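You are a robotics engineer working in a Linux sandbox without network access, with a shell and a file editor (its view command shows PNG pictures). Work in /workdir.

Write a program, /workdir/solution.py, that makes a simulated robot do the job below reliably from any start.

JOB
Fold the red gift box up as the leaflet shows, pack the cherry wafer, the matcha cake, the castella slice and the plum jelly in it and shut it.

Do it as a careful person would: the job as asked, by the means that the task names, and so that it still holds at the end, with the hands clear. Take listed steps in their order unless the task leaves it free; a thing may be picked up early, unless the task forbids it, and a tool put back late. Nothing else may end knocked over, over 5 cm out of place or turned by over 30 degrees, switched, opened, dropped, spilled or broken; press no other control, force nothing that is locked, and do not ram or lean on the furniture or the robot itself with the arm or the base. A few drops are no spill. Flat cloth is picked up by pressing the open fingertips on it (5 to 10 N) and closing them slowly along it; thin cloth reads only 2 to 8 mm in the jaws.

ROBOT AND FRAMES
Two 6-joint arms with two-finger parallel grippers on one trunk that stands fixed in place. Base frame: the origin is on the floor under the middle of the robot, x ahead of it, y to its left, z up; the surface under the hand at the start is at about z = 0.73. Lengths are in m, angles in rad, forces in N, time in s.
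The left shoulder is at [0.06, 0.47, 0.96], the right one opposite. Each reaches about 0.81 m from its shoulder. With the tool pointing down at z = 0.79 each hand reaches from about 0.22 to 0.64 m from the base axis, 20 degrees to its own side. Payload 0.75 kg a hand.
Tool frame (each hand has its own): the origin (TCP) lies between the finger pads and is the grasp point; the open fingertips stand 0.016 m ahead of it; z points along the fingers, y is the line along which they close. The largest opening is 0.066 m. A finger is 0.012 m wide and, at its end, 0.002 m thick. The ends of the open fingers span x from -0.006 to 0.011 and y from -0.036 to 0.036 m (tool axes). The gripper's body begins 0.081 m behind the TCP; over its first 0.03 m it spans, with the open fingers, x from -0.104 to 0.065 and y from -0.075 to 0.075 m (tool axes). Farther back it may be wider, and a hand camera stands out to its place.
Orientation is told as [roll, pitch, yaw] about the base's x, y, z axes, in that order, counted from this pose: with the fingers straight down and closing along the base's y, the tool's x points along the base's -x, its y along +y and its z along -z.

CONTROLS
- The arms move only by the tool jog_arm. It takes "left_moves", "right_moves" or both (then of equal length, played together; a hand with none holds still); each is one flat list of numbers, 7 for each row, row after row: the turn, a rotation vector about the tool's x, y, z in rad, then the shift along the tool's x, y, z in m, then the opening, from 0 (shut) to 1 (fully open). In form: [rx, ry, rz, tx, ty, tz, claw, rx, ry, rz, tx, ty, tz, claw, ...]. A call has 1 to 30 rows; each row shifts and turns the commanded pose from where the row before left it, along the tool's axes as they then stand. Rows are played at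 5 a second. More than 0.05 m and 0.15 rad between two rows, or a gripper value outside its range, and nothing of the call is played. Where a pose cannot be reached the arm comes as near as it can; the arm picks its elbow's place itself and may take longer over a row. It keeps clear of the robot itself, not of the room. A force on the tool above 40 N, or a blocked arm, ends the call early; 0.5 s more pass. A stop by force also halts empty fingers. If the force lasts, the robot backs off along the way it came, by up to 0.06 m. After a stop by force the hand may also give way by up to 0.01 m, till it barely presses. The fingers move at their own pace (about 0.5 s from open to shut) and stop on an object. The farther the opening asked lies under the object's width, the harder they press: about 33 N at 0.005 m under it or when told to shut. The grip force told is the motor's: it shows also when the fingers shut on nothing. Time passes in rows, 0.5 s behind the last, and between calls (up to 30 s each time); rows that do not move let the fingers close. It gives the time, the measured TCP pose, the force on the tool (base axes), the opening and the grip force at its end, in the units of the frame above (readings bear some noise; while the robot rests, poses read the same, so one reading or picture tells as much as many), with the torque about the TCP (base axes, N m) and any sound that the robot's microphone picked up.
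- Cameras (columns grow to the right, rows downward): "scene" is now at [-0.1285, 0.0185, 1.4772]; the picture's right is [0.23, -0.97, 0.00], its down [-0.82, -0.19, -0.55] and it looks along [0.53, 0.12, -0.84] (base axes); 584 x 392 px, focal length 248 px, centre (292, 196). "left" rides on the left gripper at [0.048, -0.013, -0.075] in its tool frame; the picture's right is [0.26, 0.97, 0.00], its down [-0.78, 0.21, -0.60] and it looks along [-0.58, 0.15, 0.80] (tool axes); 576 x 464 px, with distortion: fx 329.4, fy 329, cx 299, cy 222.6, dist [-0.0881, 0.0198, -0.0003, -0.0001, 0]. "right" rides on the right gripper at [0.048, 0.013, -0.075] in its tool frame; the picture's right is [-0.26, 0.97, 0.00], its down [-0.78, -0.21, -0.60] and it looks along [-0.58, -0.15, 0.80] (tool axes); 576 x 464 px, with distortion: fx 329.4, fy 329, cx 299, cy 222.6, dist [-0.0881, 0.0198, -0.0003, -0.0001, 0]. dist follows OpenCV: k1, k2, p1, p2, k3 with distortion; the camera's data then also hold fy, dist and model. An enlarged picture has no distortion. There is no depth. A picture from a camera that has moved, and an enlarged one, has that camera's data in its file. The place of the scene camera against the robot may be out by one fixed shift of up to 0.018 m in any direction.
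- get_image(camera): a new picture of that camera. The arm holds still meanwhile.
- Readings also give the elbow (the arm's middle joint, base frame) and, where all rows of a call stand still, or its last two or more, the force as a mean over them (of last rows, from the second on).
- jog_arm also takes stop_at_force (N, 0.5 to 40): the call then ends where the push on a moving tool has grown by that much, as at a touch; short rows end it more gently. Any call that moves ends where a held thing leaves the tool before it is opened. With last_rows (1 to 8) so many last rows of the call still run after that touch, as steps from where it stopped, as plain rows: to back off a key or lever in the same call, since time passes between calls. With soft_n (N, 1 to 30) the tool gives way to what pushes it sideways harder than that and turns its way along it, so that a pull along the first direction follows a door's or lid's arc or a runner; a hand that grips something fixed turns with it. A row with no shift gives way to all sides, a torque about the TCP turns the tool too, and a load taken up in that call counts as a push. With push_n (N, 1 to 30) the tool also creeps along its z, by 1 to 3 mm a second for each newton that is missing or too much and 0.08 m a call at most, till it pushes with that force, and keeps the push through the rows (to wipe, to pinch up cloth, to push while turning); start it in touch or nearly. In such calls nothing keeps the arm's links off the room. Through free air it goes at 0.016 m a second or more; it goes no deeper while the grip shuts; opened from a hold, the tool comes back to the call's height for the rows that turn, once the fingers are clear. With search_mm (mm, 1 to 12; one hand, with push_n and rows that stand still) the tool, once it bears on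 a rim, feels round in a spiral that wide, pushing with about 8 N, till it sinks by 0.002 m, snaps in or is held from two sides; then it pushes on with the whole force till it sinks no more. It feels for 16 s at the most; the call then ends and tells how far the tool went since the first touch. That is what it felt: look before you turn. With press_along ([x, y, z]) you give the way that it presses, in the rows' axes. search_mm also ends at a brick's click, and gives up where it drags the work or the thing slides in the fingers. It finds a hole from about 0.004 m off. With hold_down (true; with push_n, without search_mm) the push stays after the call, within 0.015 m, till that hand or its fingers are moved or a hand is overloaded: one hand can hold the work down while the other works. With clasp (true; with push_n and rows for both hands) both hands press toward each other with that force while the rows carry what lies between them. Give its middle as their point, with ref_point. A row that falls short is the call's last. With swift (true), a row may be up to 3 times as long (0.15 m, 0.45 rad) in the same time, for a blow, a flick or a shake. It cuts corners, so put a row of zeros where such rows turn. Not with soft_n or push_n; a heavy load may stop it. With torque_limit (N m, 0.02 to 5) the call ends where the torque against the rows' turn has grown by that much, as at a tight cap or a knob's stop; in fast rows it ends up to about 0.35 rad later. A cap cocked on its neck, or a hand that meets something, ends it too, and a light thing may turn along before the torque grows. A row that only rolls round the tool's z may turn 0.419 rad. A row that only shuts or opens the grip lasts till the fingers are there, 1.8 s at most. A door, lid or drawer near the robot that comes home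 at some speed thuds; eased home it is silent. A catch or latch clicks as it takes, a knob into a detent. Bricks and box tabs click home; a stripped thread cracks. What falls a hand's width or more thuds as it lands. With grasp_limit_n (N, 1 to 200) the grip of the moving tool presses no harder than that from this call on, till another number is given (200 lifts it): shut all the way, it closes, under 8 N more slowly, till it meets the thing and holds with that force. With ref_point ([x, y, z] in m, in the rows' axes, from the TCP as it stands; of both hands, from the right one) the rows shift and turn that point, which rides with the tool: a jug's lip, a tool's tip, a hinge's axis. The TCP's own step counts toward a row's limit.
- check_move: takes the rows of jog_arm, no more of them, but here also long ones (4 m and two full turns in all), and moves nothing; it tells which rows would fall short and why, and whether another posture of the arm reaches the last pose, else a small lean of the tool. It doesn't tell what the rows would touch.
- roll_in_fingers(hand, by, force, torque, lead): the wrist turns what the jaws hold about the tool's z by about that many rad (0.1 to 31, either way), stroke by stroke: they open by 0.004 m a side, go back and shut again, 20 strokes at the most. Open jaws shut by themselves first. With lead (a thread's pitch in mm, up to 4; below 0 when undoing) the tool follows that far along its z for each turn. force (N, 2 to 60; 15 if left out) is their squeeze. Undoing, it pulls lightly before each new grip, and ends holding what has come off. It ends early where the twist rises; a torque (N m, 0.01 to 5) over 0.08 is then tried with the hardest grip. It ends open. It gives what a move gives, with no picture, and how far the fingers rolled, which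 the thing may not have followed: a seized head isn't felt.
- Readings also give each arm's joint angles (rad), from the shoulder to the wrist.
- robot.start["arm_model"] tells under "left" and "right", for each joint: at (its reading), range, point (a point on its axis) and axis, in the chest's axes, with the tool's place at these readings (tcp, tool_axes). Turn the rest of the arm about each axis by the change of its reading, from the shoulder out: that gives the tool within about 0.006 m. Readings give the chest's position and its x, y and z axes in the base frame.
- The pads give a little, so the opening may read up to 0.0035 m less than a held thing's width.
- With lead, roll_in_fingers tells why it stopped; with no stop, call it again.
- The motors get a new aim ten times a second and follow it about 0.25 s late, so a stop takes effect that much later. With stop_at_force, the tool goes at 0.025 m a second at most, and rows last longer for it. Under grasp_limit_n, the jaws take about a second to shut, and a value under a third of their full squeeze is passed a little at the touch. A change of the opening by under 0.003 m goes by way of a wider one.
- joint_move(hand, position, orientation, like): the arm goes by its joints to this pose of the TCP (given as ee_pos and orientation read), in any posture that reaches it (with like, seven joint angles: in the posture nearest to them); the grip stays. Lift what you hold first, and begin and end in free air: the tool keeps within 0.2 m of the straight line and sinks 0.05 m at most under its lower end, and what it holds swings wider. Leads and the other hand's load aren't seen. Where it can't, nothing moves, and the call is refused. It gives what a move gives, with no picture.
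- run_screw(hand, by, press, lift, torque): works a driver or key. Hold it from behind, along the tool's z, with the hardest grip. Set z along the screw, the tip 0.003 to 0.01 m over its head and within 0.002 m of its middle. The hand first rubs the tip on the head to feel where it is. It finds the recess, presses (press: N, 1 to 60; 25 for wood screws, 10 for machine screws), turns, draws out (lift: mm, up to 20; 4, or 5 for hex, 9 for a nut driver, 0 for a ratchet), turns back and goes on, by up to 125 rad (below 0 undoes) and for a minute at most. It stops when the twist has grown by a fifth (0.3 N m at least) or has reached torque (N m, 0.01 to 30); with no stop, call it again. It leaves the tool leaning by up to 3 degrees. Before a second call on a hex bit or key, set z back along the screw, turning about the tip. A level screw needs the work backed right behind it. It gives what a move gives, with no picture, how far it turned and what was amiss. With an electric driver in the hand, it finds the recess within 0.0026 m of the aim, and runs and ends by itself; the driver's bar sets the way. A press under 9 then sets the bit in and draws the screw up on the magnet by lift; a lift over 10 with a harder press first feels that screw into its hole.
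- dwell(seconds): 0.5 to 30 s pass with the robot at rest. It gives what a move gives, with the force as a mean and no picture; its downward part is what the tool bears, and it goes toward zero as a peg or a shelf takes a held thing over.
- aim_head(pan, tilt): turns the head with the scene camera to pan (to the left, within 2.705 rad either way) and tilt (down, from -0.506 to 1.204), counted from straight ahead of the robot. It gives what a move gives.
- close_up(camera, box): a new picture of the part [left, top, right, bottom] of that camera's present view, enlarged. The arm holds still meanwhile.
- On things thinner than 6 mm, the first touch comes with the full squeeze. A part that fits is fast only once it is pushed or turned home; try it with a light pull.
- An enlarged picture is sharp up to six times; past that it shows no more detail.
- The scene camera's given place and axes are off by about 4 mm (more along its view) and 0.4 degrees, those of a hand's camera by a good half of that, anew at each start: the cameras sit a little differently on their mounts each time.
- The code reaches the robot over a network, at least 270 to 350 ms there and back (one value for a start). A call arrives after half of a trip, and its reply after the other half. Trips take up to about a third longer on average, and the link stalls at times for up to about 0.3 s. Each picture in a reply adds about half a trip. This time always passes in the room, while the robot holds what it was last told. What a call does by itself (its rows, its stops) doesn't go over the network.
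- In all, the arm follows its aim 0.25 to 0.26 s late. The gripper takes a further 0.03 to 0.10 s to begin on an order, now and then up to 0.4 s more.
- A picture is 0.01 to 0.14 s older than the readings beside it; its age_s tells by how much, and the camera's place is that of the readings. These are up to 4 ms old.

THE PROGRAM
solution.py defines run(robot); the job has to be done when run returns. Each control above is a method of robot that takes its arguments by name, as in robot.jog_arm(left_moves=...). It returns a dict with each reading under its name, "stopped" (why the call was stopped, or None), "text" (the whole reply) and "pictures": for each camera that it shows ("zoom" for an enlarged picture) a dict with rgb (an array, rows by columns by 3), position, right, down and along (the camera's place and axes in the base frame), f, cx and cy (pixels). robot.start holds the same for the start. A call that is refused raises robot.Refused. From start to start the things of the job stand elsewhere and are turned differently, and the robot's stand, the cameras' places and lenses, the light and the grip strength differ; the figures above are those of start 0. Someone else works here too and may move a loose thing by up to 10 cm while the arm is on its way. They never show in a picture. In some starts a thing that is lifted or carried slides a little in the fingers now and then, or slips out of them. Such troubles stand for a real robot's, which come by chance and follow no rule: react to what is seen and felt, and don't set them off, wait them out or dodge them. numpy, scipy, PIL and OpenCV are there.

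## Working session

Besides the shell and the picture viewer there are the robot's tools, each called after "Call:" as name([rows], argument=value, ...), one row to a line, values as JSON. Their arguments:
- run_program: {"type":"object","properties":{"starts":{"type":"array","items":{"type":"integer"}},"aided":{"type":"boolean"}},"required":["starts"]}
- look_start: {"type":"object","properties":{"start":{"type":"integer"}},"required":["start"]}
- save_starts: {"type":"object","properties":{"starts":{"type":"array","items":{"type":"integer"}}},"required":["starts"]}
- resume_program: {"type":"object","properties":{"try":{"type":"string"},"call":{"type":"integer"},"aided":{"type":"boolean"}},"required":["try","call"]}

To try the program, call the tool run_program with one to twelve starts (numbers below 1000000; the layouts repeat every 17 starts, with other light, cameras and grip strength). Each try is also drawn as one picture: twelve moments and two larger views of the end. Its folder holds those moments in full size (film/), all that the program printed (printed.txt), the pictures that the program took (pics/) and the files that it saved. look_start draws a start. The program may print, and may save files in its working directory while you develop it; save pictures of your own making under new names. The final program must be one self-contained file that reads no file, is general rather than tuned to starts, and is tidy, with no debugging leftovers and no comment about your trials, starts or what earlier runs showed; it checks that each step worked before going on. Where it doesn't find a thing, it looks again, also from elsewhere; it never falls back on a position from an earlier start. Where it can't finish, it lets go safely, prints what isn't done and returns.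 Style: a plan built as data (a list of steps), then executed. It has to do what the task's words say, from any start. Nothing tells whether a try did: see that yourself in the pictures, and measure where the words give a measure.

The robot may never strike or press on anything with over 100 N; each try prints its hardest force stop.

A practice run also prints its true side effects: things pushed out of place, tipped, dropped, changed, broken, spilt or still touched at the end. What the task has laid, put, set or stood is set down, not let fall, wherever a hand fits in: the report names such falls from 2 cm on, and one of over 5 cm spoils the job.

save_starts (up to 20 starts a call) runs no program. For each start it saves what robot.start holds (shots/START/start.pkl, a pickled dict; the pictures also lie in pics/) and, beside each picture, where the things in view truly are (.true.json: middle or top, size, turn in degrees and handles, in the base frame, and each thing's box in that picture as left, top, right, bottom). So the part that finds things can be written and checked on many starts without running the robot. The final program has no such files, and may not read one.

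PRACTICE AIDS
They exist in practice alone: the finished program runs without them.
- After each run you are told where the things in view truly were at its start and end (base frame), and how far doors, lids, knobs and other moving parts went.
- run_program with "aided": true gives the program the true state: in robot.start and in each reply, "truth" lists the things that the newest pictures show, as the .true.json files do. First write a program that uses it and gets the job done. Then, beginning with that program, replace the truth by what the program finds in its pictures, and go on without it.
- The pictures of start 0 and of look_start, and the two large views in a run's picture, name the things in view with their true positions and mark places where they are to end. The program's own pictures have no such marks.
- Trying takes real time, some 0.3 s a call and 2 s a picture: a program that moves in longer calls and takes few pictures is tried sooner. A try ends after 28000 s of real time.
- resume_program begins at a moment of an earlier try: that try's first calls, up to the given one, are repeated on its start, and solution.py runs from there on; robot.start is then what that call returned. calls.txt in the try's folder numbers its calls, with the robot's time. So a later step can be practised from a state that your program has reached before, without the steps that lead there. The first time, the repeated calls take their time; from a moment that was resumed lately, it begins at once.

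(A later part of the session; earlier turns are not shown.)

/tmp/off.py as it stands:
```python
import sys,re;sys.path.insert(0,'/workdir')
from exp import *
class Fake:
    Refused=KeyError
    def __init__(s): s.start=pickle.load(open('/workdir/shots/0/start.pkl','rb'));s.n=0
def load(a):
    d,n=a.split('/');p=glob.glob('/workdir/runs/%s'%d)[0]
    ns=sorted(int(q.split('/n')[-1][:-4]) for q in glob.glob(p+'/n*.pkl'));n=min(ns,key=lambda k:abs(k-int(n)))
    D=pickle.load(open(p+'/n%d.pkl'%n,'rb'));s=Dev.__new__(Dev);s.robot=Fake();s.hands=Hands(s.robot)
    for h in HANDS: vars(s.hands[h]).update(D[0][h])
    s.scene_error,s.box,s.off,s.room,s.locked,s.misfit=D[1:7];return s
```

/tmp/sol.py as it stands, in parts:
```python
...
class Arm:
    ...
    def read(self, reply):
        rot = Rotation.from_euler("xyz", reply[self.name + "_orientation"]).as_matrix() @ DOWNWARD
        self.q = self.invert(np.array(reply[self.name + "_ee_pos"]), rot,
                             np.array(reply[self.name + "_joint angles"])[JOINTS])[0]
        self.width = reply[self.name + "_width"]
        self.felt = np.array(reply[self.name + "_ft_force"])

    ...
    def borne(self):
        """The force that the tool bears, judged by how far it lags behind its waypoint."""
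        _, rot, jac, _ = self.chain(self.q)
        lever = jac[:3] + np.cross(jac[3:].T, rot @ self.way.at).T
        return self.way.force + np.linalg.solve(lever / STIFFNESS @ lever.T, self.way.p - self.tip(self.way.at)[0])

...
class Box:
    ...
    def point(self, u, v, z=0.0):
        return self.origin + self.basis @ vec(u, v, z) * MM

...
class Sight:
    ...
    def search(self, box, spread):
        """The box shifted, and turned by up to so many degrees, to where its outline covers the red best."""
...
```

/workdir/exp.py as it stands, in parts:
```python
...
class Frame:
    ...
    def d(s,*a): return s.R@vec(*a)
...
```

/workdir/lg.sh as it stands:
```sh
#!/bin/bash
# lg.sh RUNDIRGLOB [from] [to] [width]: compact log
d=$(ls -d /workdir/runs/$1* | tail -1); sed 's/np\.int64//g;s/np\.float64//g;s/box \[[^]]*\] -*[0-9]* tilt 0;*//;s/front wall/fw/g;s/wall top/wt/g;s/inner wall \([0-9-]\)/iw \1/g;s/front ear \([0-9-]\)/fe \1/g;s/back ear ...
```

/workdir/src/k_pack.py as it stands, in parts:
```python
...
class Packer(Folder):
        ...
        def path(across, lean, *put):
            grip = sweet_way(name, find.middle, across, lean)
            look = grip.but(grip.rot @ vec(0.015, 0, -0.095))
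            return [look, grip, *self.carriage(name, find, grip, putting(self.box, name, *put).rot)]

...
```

View /workdir/pics/s.png

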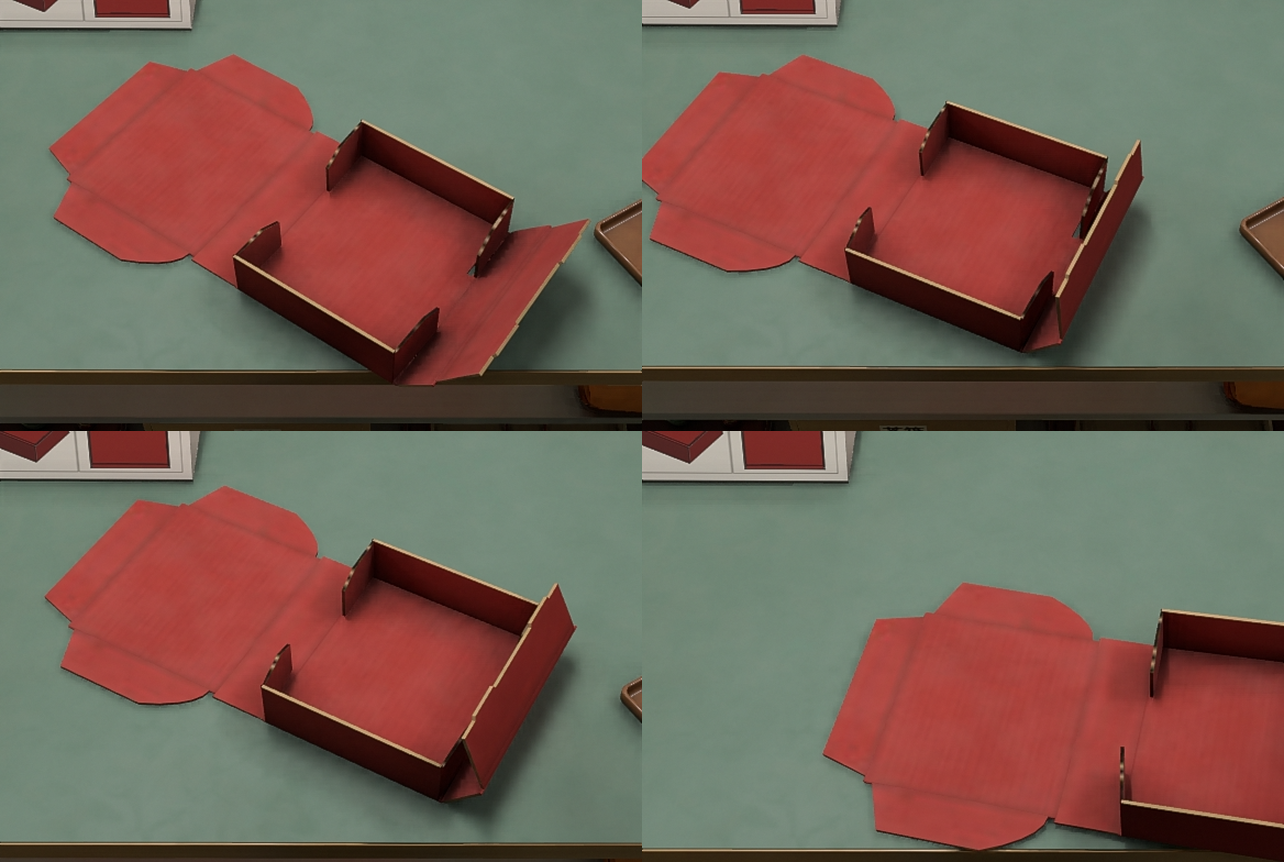

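```bash
cd /workdir; grep -n -E "^(rolled|== roll|front|free)" runs/083_start72/log.txt | tail -8 | cut -c1-330; grep -m1 -E "^rolled" runs/083_start73/log.txt | cut -c1-300;  grep -m1 -E "^== roll" runs/083_start73/log.txt | cut -c1-300; cat > /tmp/q.py <<'E'
import sys;sys.path.insert(0,'/tmp')
from pic import *
s=load('083_start72/429')
print(s.room.front,s.box.place,s.box.angles)
for h in HANDS:
    a=s.hands[h];print(h,np.round(a.q,2),np.round(a.aim,2),np.round(a.limits.T,2),np.round(s.box.basis.T@(a.tip()[0]-s.box.origin)*1e3),np.round(a.borne(),1),a.felt)
E
python3 /tmp/q.py; cat /tmp/pic.py
```

```text
157:rolled 1343 #452  r lag [ 1.   3.9 21.1] w25.3 box [0.439, -0.041, 0.731] -29 tilt 0; inner wall 6.9; Rfront ear 115.3; wall top 105.8; front wall 53.2; Lfront ear 115.2   
161:== roll the inner wall over 1360 #463  box [0.443, -0.034, 0.731] -29 tilt 0; inner wall 3; wall top 60.9; front wall 50.6; Rfront ear 87.5; Lfront ear 87.3   
163:rolled 1386 #469  r lag [3.1 0.8 1.9] w52.2 box [0.446, -0.035, 0.732] -28 tilt 0; inner wall 8.1; Rfront ear 88.7; wall top 92.9; front wall 72; Lfront ear 88.5   
201:free 1612 #565  l lag [-1.1  0.5 -1.3] w35.1 box [0.427, -0.164, 0.741] -7 tilt 5; Llid wing 62.3; lid 2.7; Lback ear 80.3; inner wall 12.4; wall top 54.7   
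216:free 1696 #595  l lag [ 1.2  1.  -0.5] w40.4 box [0.404, -0.149, 0.74] -20 tilt 6; back wall 6; Llid wing 94.1; Lback ear 80.3; Rback ear 90.7; Lside 91.2; Rside 82.9; Lfront ear 87.9   
234:free 1813 #639  l lag [-0.4  1.8 -0.3] w34.8 box [0.397, -0.031, 0.731] 15 tilt 0; Rlid wing 59.8; Rback ear 90.6; Lback ear 80.5; Rside 82.9   
251:free 1897 #673  l lag [ 1.4 -2.2  0.9] w40.0 box [0.383, -0.057, 0.732] 7 tilt 0; Rlid wing 99; Lback ear 90.4; Llid wing 86.5; Rback ear 90.5; Lside 90.9; Rside 82.9; Lfront ear 87.6   
259:free 1966 #699  l lag [-0.4 -1.3 -2.1] w35.2 box [0.381, -0.053, 0.731] 8 tilt 0; lid flap 51.3; Llid wing 83.7; Lback ear 90.8; Rback ear 90.5; Lside 90.9   
rolled 879 #299  r lag [3.3 2.4 9.6] w24.3 box [0.408, -0.041, 0.731] -29 tilt 0; wall top 97.6; Rfront ear 90.4; inner wall 32.7; front wall 90.5; Lback ear 92.2; Rside 90.2; Lfront ear 90.4; Lside 90.4   
== roll the inner wall over 825 #283  box [0.354, 0.04, 0.731] -16 tilt 0; inner wall 7.7   
0.29000000000000004 [ 0.3979 -0.0182 -0.6066] {'floor': 0.0, 'front wall': np.float64(48.07896997402879), 'wall top': np.float64(-0.40407613326576874), 'inner wall': np.float64(2.5301256691889296), 'back wall': np.float64(0.6914274559728579), 'lid': np.float64(-0.12535727194739543), 'flap': np.float64(-0.8679308154577747), 'near side': np.float64(90.06435611866874), 'near front ear': np.float64(87.19314616331675), 'near back ear': np.float64(92.16757520544817), 'near wing': np.float64(0.01895987997527282), 'far side': np.float64(89.06502568961756), 'far front ear': np.float64(86.68098046900765), 'far back ear': np.float64(91.61150254415892), 'far wing': np.float64(0.46832347418283793)}
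left [ 0.67  0.86  1.4   0.81  0.66 -1.54] [ 0.68  0.87  1.42  0.89  0.65 -1.55] [[-3.05 -1.82  0.03 -3.05 -1.83 -3.05]
 [ 3.05  1.22  3.11  3.05  2.2   3.05]] [ 4. 83.  8.] [ -0.1  -2.4 -14.8] [ 4.1 -0.7 16. ]
right [0.64 0.83 1.27 0.51 1.25 0.97] [0.67 0.87 1.28 0.49 1.25 0.97] [[-3.05 -1.82  0.03 -3.05 -1.83 -3.05]
 [ 3.05  1.22  3.11  3.05  2.2   3.05]] [ 41. -59.  55.] [ -3.8   2.3 -16.3] [ 6.4  1.5 13.1]
import sys,re,json;sys.path.insert(0,'/workdir');sys.path.insert(0,'/tmp')
from exp import *
from PIL import Image
from off import load
def pic(f):
    d=json.load(open(f[:-4]+'.json'));d['rgb']=np.array(Image.open(f).convert('RGB'));return d
def scene(s,f):
    v=View(pic(f));v.place,v.rot=nudged(v.told,s.scene_error);return v
```

```bash
cd /workdir; sed -n 141,150p runs/083_start72/log.txt | cut -c1-300; cat > /tmp/q.py <<'E'
import sys;sys.path.insert(0,'/tmp')
from pic import *
for r in sorted(glob.glob('/workdir/runs/08[013]*')):
    L=open(r+'/log.txt').read().splitlines()
    k=[i for i,l in enumerate(L) if l.startswith('rolled')]
    if not k: continue
    l=L[k[0]];n=int(re.search(r'#(\d+)',l).group(1))
    s=load(r.split('/')[-1]+'/%d'%n);b=s.box
    vs=max(v for v in (int(f.split('/v')[-1][:-4]) for f in glob.glob(r+'/v*.pkl')) if v<n)
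    t=pickle.load(open(r+'/v%d.pkl'%vs,'rb'))[3]
    c=[b.point(u,-81.7)[0] for u in (-91.6,91.6)]
    h=s.hands[b.lid_hand]
    print(r[-11:],'corner-front %3.0f'%((min(c)-s.room.front)*1e3),'hold',np.round(b.basis.T@(h.way.p-b.origin)*1e3),'lag',np.round(b.basis.T@(h.tip()[0]-h.way.p)*1e3),
      [round(t.angles[k]) for k in ('near side','far side','near front ear','far front ear','front wall','wall top','inner wall')],'err',np.round(t.basis.T@(b.origin-t.origin)*1e3,1)[:2],re.search(r'lag (\[[^]]*\])',l).group(1))
E
python3 /tmp/q.py
```

```text
scoop 1203 #403  r lag [-2.4  0.3 -0.3] w2.1 box [0.38, 0.042, 0.733] -19 tilt 1; Lback ear 92.3; inner wall 15.3; wall top 15.2; front wall 13.8   
front 1212 #405  r lag [-1.3 -0.2 -0.2] w2.0 box [0.383, 0.045, 0.732] -19 tilt 0; Lback ear 92.3; wall top 4.7; Lfront ear 89.2; front wall 84.7; Rfront ear 89.4   
LOC [381.  45. -19.] mis 0.000 err [-1.5  0.5 -0.2] *fw 47+2 wt 3-2
== roll the inner wall over 1230 #414  box [0.38, 0.042, 0.731] -19 tilt 0; wall top 2.6   
  place 2.0 -> 0.2 [  0.4    -0.02  -35.003]
  slide ('near side', -40, 1, -15, 'left') 0.0
LOC [398. -18. -35.] mis 0.001 err [-1.5  0.2 -0.3] 
  staged 0.0 [('r', 25, 1, -30), ('l', -65, 25, 0, 1, -76)]
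rolled 1280 #429  r lag [15.6 12.6 25.3] w24.1 box [0.413, -0.009, 0.731] -26 tilt 0; wall top 75.5; inner wall 11; front wall 89.1; Rfront ear 89.6; Lback ear 73.4; Lfront ear 107.6; Lside 92.1   
LOC [421.  17. -25.] mis 0.011 err [-0.1  0.9  0. ] *fw 50+17 wt 44-52 nbe 80+2
080_start23 corner-front  -1 hold [-0. 50.  5.] lag [-0. -2.  1.] [81, 87, 85, 86, 45, 1, 8] err [-0.5  0.2] [ 1.5 -0.8  8.6]
080_start27 corner-front  73 hold [ 0. 70.  5.] lag [ 1. -2.  3.] [81, 84, 85, 86, 44, 1, 7] err [-0.3  0.7] [ 5.2  2.  14.1]
080_start32 corner-front  25 hold [ 0. 70.  5.] lag [ 1. -1.  3.] [78, 86, 86, 85, 44, 0, 9] err [-2.1 -0.5] [1.5 0.2 7.5]
080_start33 corner-front   8 hold [ 0. 70.  5.] lag [-1. -2.  1.] [80, 85, 85, 86, 44, 1, 9] err [-2.1 -0.2] [ 1.1 -1.8  7.1]
080_start34 corner-front  68 hold [-0. 70.  5.] lag [-0. -2.  3.] [89, 91, 86, 88, 47, 1, 8] err [0.2 0.5] [ 2.9  0.4 11.8]
080_start35 corner-front  76 hold [ 0. 70.  5.] lag [-1. -1.  2.] [79, 86, 85, 86, 47, 0, 6] err [-1.5  0.4] [ 4.6  1.3 12.1]
080_start37 corner-front   9 hold [-0. 70.  5.] lag [-1. -1.  2.] [82, 85, 85, 85, 45, 1, 6] err [-0.8  0.4] [ 2.  -1.5  8.2]
080_start39 corner-front  37 hold [-0. 50.  5.] lag [1. 0. 1.] [79, 88, 85, 86, 45, 1, 6] err [-0.7 -1.1] [-2.1  1.7  9.4]
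080_start41 corner-front  17 hold [ 0. 50.  5.] lag [-0.  0.  1.] [80, 85, 86, 86, 46, 1, 6] err [-0.2 -0.6] [-0.7  1.2  5.3]
080_start43 corner-front  -2 hold [ 0. 70.  5.] lag [ 1. -1. -0.] [79, 90, 86, 87, 46, 3, 4] err [-1.3  0.6] [ 1.   2.1 10.1]
080_start45 corner-front  49 hold [-0. 70.  5.] lag [ 0. -1. -0.] [80, 85, 85, 86, 47, 1, 7] err [-1.1 -0.8] [3.3 2.2 6.7]
080_start46 corner-front  20 hold [ 0. 50.  5.] lag [-0.  0.  1.] [80, 85, 86, 87, 45, 1, 8] err [-1.3 -1.4] [-0.2  1.6  9.9]
081_start47 corner-front  54 hold [ 0. 70.  5.] lag [-0. -3.  2.] [82, 91, 85, 88, 45, 1, 9] err [ 0.3 -0. ] [ 4.3  1.7 10.5]
081_start48 corner-front  41 hold [-0. 70.  5.] lag [-0. -1.  3.] [80, 88, 85, 86, 43, 2, 8] err [-1.2  1. ] [ 1.2  1.1 10.6]
081_start50 corner-front   8 hold [-0. 70.  5.] lag [ 0. -3.  2.] [80, 88, 86, 86, 47, 1, 8] err [-1.1 -0.2] [1.4 0.3 9. ]
081_start51 corner-front  73 hold [ 0. 70.  5.] lag [-0. -0.  2.] [81, 88, 86, 86, 45, 2, 8] err [-1.5 -0. ] [ 3.8 -0.   9. ]
081_start52 corner-front  25 hold [-0. 70.  5.] lag [-0. -1.  1.] [79, 85, 86, 86, 46, 1, 8] err [-1.  -0.9] [ 2.   2.3 12. ]
081_start53 corner-front  -7 hold [-0. 70.  5.] lag [1. 0. 1.] [80, 91, 85, 88, 46, 2, 7] err [-1.8 -0.7] [ 1.5  1.8 11.9]
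081_start54 corner-front  44 hold [ 0. 70.  5.] lag [ 0. -1.  2.] [76, 87, 85, 86, 46, 1, 8] err [-1.1 -0.3] [ 3.  -0.5  9. ]
081_start55 corner-front  25 hold [ 0. 70.  5.] lag [-2. -2.  2.] [82, 84, 86, 85, 44, 1, 1] err [-1.1 -0.9] [ 3.8  3.5 17.4]
081_start56 corner-front  45 hold [-0. 70.  5.] lag [ 1. -1.  1.] [78, 91, 85, 88, 45, 1, 7] err [ 0.3 -0.4] [1.8 1.5 8.1]
081_start58 corner-front  25 hold [ 0. 50.  5.] lag [3. 2. 2.] [79, 86, 86, 86, 45, 1, 4] err [-0.1 -1.4] [2.1 2.9 9.8]
081_start59 corner-front  37 hold [ 0. 50.  5.] lag [1. 2. 2.] [80, 84, 85, 85, 44, 1, 6] err [-0.6  0.2] [ 2.   3.7 11.1]
081_start62 corner-front  20 hold [ 0. 70.  5.] lag [4. 0. 1.] [78, 84, 85, 85, 46, 0, 8] err [-0.8 -0.1] [ 3.6  5.9 26.9]
083_start63 corner-front  26 hold [ 0. 50.  5.] lag [-0. -0.  1.] [85, 90, 86, 87, 45, 1, 7] err [-1.4 -0.7] [1.9 0.3 7.9]
083_start64 corner-front  46 hold [-0. 70.  5.] lag [-1. -1.  1.] [84, 90, 84, 87, 47, 2, 8] err [-0.4 -0.1] [ 0.7 -0.3  6.6]
083_start65 corner-front   3 hold [ 0. 50.  5.] lag [-0. -4.  5.] [86, 83, 85, 85, 44, 1, 8] err [-1.2 -0.3] [2.3 4.8 8.4]
083_start66 corner-front  17 hold [ 0. 50.  5.] lag [1. 2. 3.] [82, 80, 86, 86, 44, 2, 5] err [-0.8 -0.9] [2.1 2.4 6.9]
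083_start67 corner-front  13 hold [-0. 70.  5.] lag [-1. -2.  1.] [87, 91, 85, 88, 46, 0, 9] err [-1.6 -0.1] [ 5.4  1.5 11.7]
083_start68 corner-front  74 hold [-0. 70.  5.] lag [-2. -2.  2.] [87, 90, 86, 87, 46, 2, 8] err [0.2 0.6] [ 4.8 -0.1 10.4]
083_start72 corner-front -14 hold [ 0. 70.  5.] lag [ 4. 13.  3.] [90, 90, 87, 87, 46, 3, 2] err [-1.3 -0.6] [15.6 12.6 25.3]
083_start73 corner-front  45 hold [-0. 70.  5.] lag [2. 1. 1.] [87, 90, 85, 87, 47, 1, 8] err [-0.5 -1.3] [3.3 2.4 9.6]
083_start75 corner-front  20 hold [ 0. 50.  5.] lag [3. 0. 4.] [90, 86, 87, 86, 47, 2, 3] err [0.5 0.3] [ 1.7  4.3 10. ]
083_start76 corner-front  20 hold [-0. 70.  5.] lag [-1.  0. -1.] [85, 85, 85, 86, 46, 0, 9] err [ 0.  -0.1] [1.2 1.3 7.8]
083_start77 corner-front   2 hold [ 0. 70.  5.] lag [-0. -1.  0.] [87, 89, 85, 86, 46, 2, 8] err [-2.   0.8] [-0.2  1.   7.5]
083_start79 corner-front  20 hold [-0. 70.  5.] lag [3. 1. 1.] [87, 90, 86, 88, 48, 1, 7] err [-0.2  0. ] [3.6 0.2 7.6]
```

```bash
cd /workdir; for d in runs/08[13]*; do r=$(basename $d); n=$(grep -n "== stand the near side" $d/log.txt | head -1 | cut -d: -f1); echo "${r##*start}"; sed -n 1,${n}p $d/log.txt | awk '/staged/{s=$0} /^heaved/{h=$0;w=1} /^LOC/{if(w){print s,h,$0;w=0}}' | sed -E "s/np\.[a-z0-9]*//g; s/ +staged //; s/\('[lr]', (-?[0-9]+), (-?1)\), \('[lr]', -116, -?[0-9]+, ([0-9]+), (-[0-9]+)\), .*\)\] heaved [0-9]+ #[0-9]+ +[lr] lag/\1 \2 \3 \4]/; s/w[0-9.]+ box \[[^]]*\]//; s/LOC (\[[^]]*\]) mis .*err \[[^]]*\]/\1/; s/  +/ /g; s/back wall/bw/" | cut -c1-150; done
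```

```text
47
0.4 [-50 1 22 -90] [-32.9 4.5 -10.2] -156 tilt 4; Rside 3.6 [409. -59. -26.] *ns 9-3
0.1 [-25 1 22 -90] [-11.9 -2.1 -0.7] -145 tilt 54; Rside 52.4; Lside 11.4; bw 20.9 [397. -80. -36.] bw 5-1 *ns 22-2
48
0.1 [-50 1 22 -90] [-34.7 0.2 -7.8] -34 tilt 2; Lside 1.9 [406. -40. -35.] *ns 8-2
0.5 [-25 1 22 -90] [-12.8 -1.4 0.1] -35 tilt 54; Lside 52.8; Rside 12.1; bw 21.1 [400. -40. -37.] *ns 22-3
50
0.4 [-50 1 22 -90] [-32.8 4.3 -9.8] -25 tilt 0 [409. -60. -26.] *ns 2-0
0.1 [-25 1 22 -90] [-4.6 -0.2 2.6] -36 tilt 51; Lside 50.1; Rside 13; bw 18.7 [393. -79. -37.] *ns 20-3
51
0.3 [-50 1 22 -90] [-31.9 4.6 -8.2] -27 tilt 0 [379. -59. -28.] *ns 2-1
0.7 [-25 1 22 -90] [-8.4 -0.7 0.8] -29 tilt 53; Lside 51.1; Rside 11.5; bw 17.5 [377. -61. -28.] *ns 21-3
52
0.3 [-50 1 22 -90] [-34.5 5.1 -8.6] -24 tilt 1 [382. -35. -25.] wt 1-6 *ns 4-1
1.0 [-25 1 22 -90] [-6.3 -0.5 0.7] -25 tilt 53; Lside 50.8; Rside 12.7; bw 19.1 [377. -38. -27.] wt 1-5 *ns 21-2
53
0.3 [-50 1 22 -90] [-36.7 3.4 -8.1] -29 tilt 0 [395. -19. -29.] *ns -0+0
1.0 [-50 1 22 -90] [-35.3 3. -8.2] -29 tilt 2; Lside 2.2 [395. -16. -30.] *ns 7+1
0.9 [-25 1 22 -90] [-7.3 -1.1 -4.8] -36 tilt 53; Lside 52.1; Rside 11.4; bw 20.4 [380. -19. -37.] *ns 22-1 fs 7-1
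54
0.2 [-50 1 22 -90] [-2.8 -3.1 2.3] -29 tilt 50; Lside 49.1; Rside 11.4; Lfront ear 1.6; bw 17.8 [400. -61. -28.] *ns 19-5
55
0.1 [-50 1 22 -90] [-35.8 -1.1 -8.5] -46 tilt 50; Rside 18.1; bw -1.7 [323. 9. -32.] *ns 0+1
1.3 [-50 1 22 -90] [-27.1 0.1 -8.8] -37 tilt 45; Lside 40; Rside 64.6; bw 3 [395. 3. -35.] *ns 8-3 nbe 1+7 fs 43+1
0.7 [-25 1 22 -90] [-29.7 -0.8 -10.7] -41 tilt 51; Lside 44.6; Rside 50.8; bw 6.5 [379. -20. -36.] *ns 15-6 nbe 1+7
1.4 [-25 1 22 -90] [-31.6 -0.3 -11.2] -43 tilt 52; Lside 44.8; Rside 49; bw 5.3 [377. -21. -36.] *ns 16-4 nbe 1+6
1.6 [-50 1 22 -90] [ 19.3 -8.6 -11.3] -71 tilt 55; Lside 35.1; Rside 81.1; bw -2.4 [329. -11. -42.] *ns 17-1 nbe 1+6
56
0.1 [-50 1 22 -90] [-4. -1. 3.2] -30 tilt 51; Lside 49.5; Rside 11.8; bw 18 [401. -67. -31.] *ns 19-2
58
0.6 [-25 1 22 -90] [-32.5 5.2 -10.9] -152 tilt 3; Rside 2.6 [417. -99. -29.] *ns 9-2
0.6 [-50 1 22 -90] [-7.9 -4. -2.1] -150 tilt 54; Rside 51.3; Lside 9.9; bw 16.6 [414. -98. -30.] *ns 21-3
59
0.2 [-25 1 22 -90] [-32.4 3.3 -6.9] -146 tilt 3; Rside 3.3 [ 404. -102. -35.] *ns 10-4
0.2 [0 1 22 -90] [-12.6 -0.2 0.4] -144 tilt 54; Rside 52.1; Lside 12.4; bw 20.6; Rlid wing 7.4 [ 395. -105. -38.] bw 5-0 *ns 22-4
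62
0.1 [-50 1 22 -90] [-30.7 4.4 -9.1] -152 tilt 2; Rside 2.1 [405. -76. -29.] *ns 9-2
0.5 [-25 1 22 -90] [-10.2 -1.1 -3.3] -151 tilt 54; Rside 52.1; Lside 12.4; bw 20.5 [403. -77. -30.] bw 5-1 *ns 21-3
63
1.0 [-50 1 22 -90] [-35.5 3.3 -9.5] -23 tilt 2 [386. -18. -25.] *ns 6-1
1.8 [-50 1 22 -90] [-14.3 -0.5 0.7] -27 tilt 55; Lside 53.7; Rside 10; bw 17.4 [382. -24. -27.] *ns 22-5
64
0.1 [-50 1 22 -90] [-2.1 -2.5 3.2] -151 tilt 51; Rside 48.9; Lside 12.3; Rfront ear 1.6; bw 17.8 [401. -61. -29.] *ns 19-7
0.4 [-25 1 22 -90] [-14.2 -0.7 -3.1] -150 tilt 55; Rside 53.7; Lside 12; bw 22.6 [398. -61. -30.] *ns 22-8
65
0.1 [-50 1 22 -90] [-33.5 1. -4.7] -35 tilt 2; Lside 1.6 [404. -36. -36.] *ns 9-2
0.5 [-25 1 22 -90] [-36.6 1.2 -6.2] -35 tilt 0 [406. -35. -36.] *ns 8-1
0.7 [-50 1 22 -90] [-9. -2.8 0.7] -36 tilt 54; Lside 52.3; Rside 12.3; bw 20.6 [403. -36. -37.] bw 5-1 *ns 22-6 fs 7-1
66
0.1 [-50 1 22 -90] [-32.3 1.4 -10.8] -29 tilt 2; Lside 1.6 [402. -58. -30.] *ns 9+0
0.4 [-25 1 22 -90] [-12.6 -0.8 -2.1] -31 tilt 55; Lside 53.1; Rside 12.1; bw 21.4 [400. -59. -31.] *ns 22-1 fs 6-1
67
0.3 [-50 1 22 -90] [-1.8 -2.7 2.1] -27 tilt 51; Lside 49.7; Rside 12.2; Lfront ear 1.6; bw 18.5 [406. -69. -29.] *ns 13-2
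0.6 [-25 1 22 -90] [-11.2 0.4 -2.4] -28 tilt 55; Lside 53.1; Rside 12.4; bw 22.3 [403. -70. -29.] *ns 22-2 fs 7-2
68
0.2 [-50 1 22 -90] [-4. -1.2 2.8] -30 tilt 51; Lside 49.1; Rside 11.5; bw 15.4 [385. -59. -29.] *ns 12-5
0.5 [-25 1 22 -90] [-13.6 0.2 -1.9] -30 tilt 55; Lside 53.2; Rside 11.7; bw 20.6 [380. -61. -31.] bw 5+1 *ns 22-1 nw 1-6
72
0.8 [-50 1 22 -90] [-18.8 -0.6 -13.1] -34 tilt 52; Rside 38.5; Lside 5.1; bw -2.1 [383. 10. -22.] *ns -0-2 fs 19-2
0.7 [-50 1 22 -90] [-35.7 -0.6 -7.5] -46 tilt 50; Rside 40.4; bw -1.7 [357. -5. -35.] *ns 0-0 fs 33-5
0.6 [-25 1 22 -90] [-25.2 0.5 -10.9] -47 tilt 52; Lside 5.1; Rside 58.3 [376. -19. -33.] *ns -0-2 fs 39-11
1.4 [-25 1 22 -90] [-25.6 0.1 -12.8] -47 tilt 52; Lside 3.5; Rside 62 [376. -16. -33.] *ns -0+1 fs 39-8
1.7 [-50 1 22 -90] [-41. 1.7 -8.1] -49 tilt 51; Rside 45.5 [348. -20. -40.] *ns 0+2
1.9 [-50 1 22 -120] [-24.1 -0.1 -8.5] -38 tilt 50; Lside 44.1; Rside 51.8; bw 6.7 [400. -13. -35.] *ns 12-3 fs 45+0
2.5 [-50 1 22 -90] [-30.8 -0.7 -9.4] -40 tilt 52; Lside 46.9; Rside 50.3; bw 8.5 [398. -12. -36.] *ns 13-3
1.7 [0 1 22 -90] [-29.4 -0.6 -13.2] -39 tilt 51; Lside 47.9; Rside 55.3; bw 13.2 [380. -34. -36.] *ns 15-2
73
0.5 [-50 1 22 -90] [-35.2 7. -8.3] -24 tilt 2; Lside 1.8 [412. -60. -26.] *ns 9-2
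0.2 [-25 1 22 -90] [-11. -0.2 -1.5] -34 tilt 54; Lside 52.7; Rside 12.2; bw 21.1 [398. -65. -35.] bw 6-1 *ns 22-6 nbe 1+6
75
0.7 [-25 1 22 -90] [-3.1 -0.8 3.1] -152 tilt 51; Rside 49.8; Lside 12.9; bw 18.5 [ 417. -103. -29.] *ns 15-3
0.6 [-50 1 22 -90] [-10.8 -4. -4.6] -150 tilt 55; Rside 53.5; Lside 10.3; bw 20.1 [ 416. -101. -30.] *ns 22-4
76
0.1 [-25 1 22 -90] [-4.3 -0.1 3.2] -146 tilt 50; Rside 49.3; Lside 12.6; bw 17.9 [ 400. -104. -35.] *ns 19-5
77
0.4 [-50 1 22 -90] [-37.4 3.3 -6.6] -150 tilt 2; Rside 2.2 [378. 3. -32.] *ns 8-1
1.0 [-50 1 22 -90] [-19.1 -0.9 -1. ] -146 tilt 56; Rside 54.4; Lside 10; front wall 1.9; bw 16.7 [371. 1. -34.] *ns 22-2
79
0.3 [-50 1 22 -90] [-33.3 2.5 -10.3] -153 tilt 3; Rside 2.5 [409. -78. -28.] *ns 10-4
0.1 [-25 1 22 -90] [-10.3 -0.5 0.1] -146 tilt 54; Rside 52.4; Lside 12.1; bw 21 [399. -80. -35.] *ns 22-4
```

```bash
cd /workdir; grep -h "^squeezed" runs/08[013]*/log.txt | grep -oE " w[0-9.]+" | sort -t w -k2 -n | tr '\n' ' '; echo; grep -c "not heard" runs/08[013]*/log.txt | grep -v ":0"; ./lg.sh 083_start64 186 275 200 | grep -v -E "crossing|crossed|^ place|^ slide| sink"
```

```text
 w4.5  w5.0  w5.3  w7.3  w8.0  w8.0  w8.1  w8.1  w8.1  w8.2  w8.2  w8.3  w8.3  w8.3  w8.3  w8.3  w8.3  w8.3  w8.3  w8.4  w8.4  w8.4  w8.4  w8.4  w8.5  w8.5  w8.5  w8.6  w8.7  w8.7  w9.0  w9.2  w9.3  w9.6  w9.7  w9.7  w9.8  w10.2  w10.5  w10.9  w11.2  w11.6  w15.7  w17.3  w17.9  w21.3  w49.0  w49.5  w49.7  w50.1 
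runs/080_start33/log.txt:1
runs/083_start72/log.txt:1
leg 1381 #523 r lag [2.5 0.6 0.7] w39.4 matcha [0.367, 0.067, 0.743] -173 tilt 0; iw 87.5; wt 91.6; Rwing 94.9 
LOC [ 398. -102. -6.] mis 0.002 err [ 0.4 -0.2 -0.1] 
 packed? matcha cake 0.7 [ 1. -2. 0.]
== pack the castella slice 1390 #528 matcha [0.367, 0.068, 0.742] -173 tilt 0; wt 91.6; iw 87.6; Rwing 94.9; Rside 89.7 
 staged 0.0 [('l', 1, 0)]
 sweet castella slice 0.92 0.97 [-2. -2. 0.]
grip 1414 #542 l lag [-4.6 -1.4 -2.3] w37.4 castel [0.46, 0.467, 0.743] -49 tilt 0; wt 91.6; iw 87.6; Rwing 94.9 
FAULT stopped in row 11 (left hand): the held thing left the tool; the commanded pose is now the measured one
LOC [ 398. -102. -6.] mis 0.002 err [ 0.4 -0.2 -0.1] 
 packed? castella slice 0.01 [-49. 40. 0.]
Could not yet pack the castella slice: a move ended early (stopped in row 11 (left hand): the held thing left the tool; the commanded pose is now the measured one).
== pack the castella slice 1435 #552 castel [0.443, 0.412, 0.743] -42 tilt 0; wt 91.6; iw 87.6; Rwing 94.9; Rside 89.7 
 staged 0.0 [('l', -1, 0)]
 sweet castella slice 0.9 0.97 [-4. -3. 0.]
 survey 0.97 [ 1. 1. -0.] [-0.19 0.01 0.98]
LOC [ 398. -102. -6.] mis 0.002 err [ 0.4 -0.2 -0.1] 
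 packed? castella slice 0.01 [-49. 40. 0.]
Could not yet pack the castella slice: the jaws could not take the castella slice.
== pack the castella slice 1488 #579 castel [0.447, 0.409, 0.743] -42 tilt 0; wt 91.6; iw 87.6; Rwing 94.9; Rside 89.7 
 staged 0.0 [('l', 1, -20)]
 sweet castella slice 0.9 0.98 [-4. -3. 0.]
 survey 0.97 [1. 0. 1.] [0. 0. 1.]
LOC [ 398. -102. -6.] mis 0.002 err [ 0.4 -0.2 -0.1] 
 packed? castella slice 0.01 [-49. 40. 0.]
Could not yet pack the castella slice: the jaws could not take the castella slice.
== pack the castella slice 1542 #605 castel [0.452, 0.407, 0.743] -42 tilt 0; wt 91.6; iw 87.6; Rwing 94.9; Rside 89.7 
 staged 0.0 [('l', -1, 20)]
 sweet castella slice 0.9 0.97 [-4. -3. 0.]
 survey 0.96 [-1. 2. 4.] [0.24 0.02 0.97]
nudged 1596 #633 l lag [ 4.4 5.4 13.3] w12.6 castel [0.502, 0.401, 0.743] -42 tilt 0; wt 91.6; iw 87.6; Rside 89.7 
LOC [ 398. -102. -6.] mis 0.002 err [ 0.4 -0.2 -0.1] 
 packed? castella slice 0.01 [-49. 40. 0.]
Could not yet pack the castella slice: the jaws could not take the castella slice.
== pack the castella slice 1606 #639 castel [0.498, 0.408, 0.743] -42 tilt 0; wt 91.6; iw 87.6; Rwing 94.9; Rside 89.7 
 staged 0.3 [('l', -1, -20)]
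 sweet castella slice 0.91 0.97 [-4. -3. 0.]
 survey 0.97 [0. 1. 0.] [-0.13 0.02 0.99]
nudged 1660 #666 l lag [10.6 9. 14.8] w11.7 castel [0.488, 0.424, 0.744] -41 tilt 2; wt 91.6; iw 87.6; Rside 89.7 
LOC [ 398. -102. -6.] mis 0.003 err [ 0.4 -0.2 -0.1] 
 packed? castella slice 0.01 [-49. 40. 0.]
Could not yet pack the castella slice: the jaws could not take the castella slice.
== pack the castella slice 1670 #672 castel [0.474, 0.437, 0.743] -42 tilt 0; wt 91.6; iw 87.6; Rwing 94.9; Rside 89.7 
 staged 0.3 [('l', 1, 0)]
 sweet castella slice 0.91 0.96 [-4. -3. 0.]
 survey 0.95 [ 1. 1. -0.] [-0.04 0.04 -1. ]
grip 1716 #691 l lag [-2.4 0.5 1.4] w37.4 castel [0.472, 0.438, 0.743] -42 tilt 0; wt 91.6; iw 87.6; Rside 89.7 
leg 1720 #692 l lag [-2.2 1. 2. ] w37.4 castel [0.427, 0.132, 0.812] 5 tilt 0; wt 91.6; iw 87.6; Rside 89.7 
 held 0.86 [-1. -0. 0.]
leg 1723 #694 l lag [-3.1 -0.1 1.5] w37.4 castel [0.427, 0.133, 0.744] 6 tilt 1; iw 87.6; wt 91.6; Rside 89.7 
LOC [ 398. -102. -6.] mis 0.003 err [ 0.4 -0.2 -0.1] 
 packed? castella slice 0.69 [3. 1. 0.]
== pack the plum jelly 1731 #699 castel [0.428, 0.133, 0.742] 6 tilt 0; wt 91.6; iw 87.6; Rwing 94.9; Rside 89.7 
```

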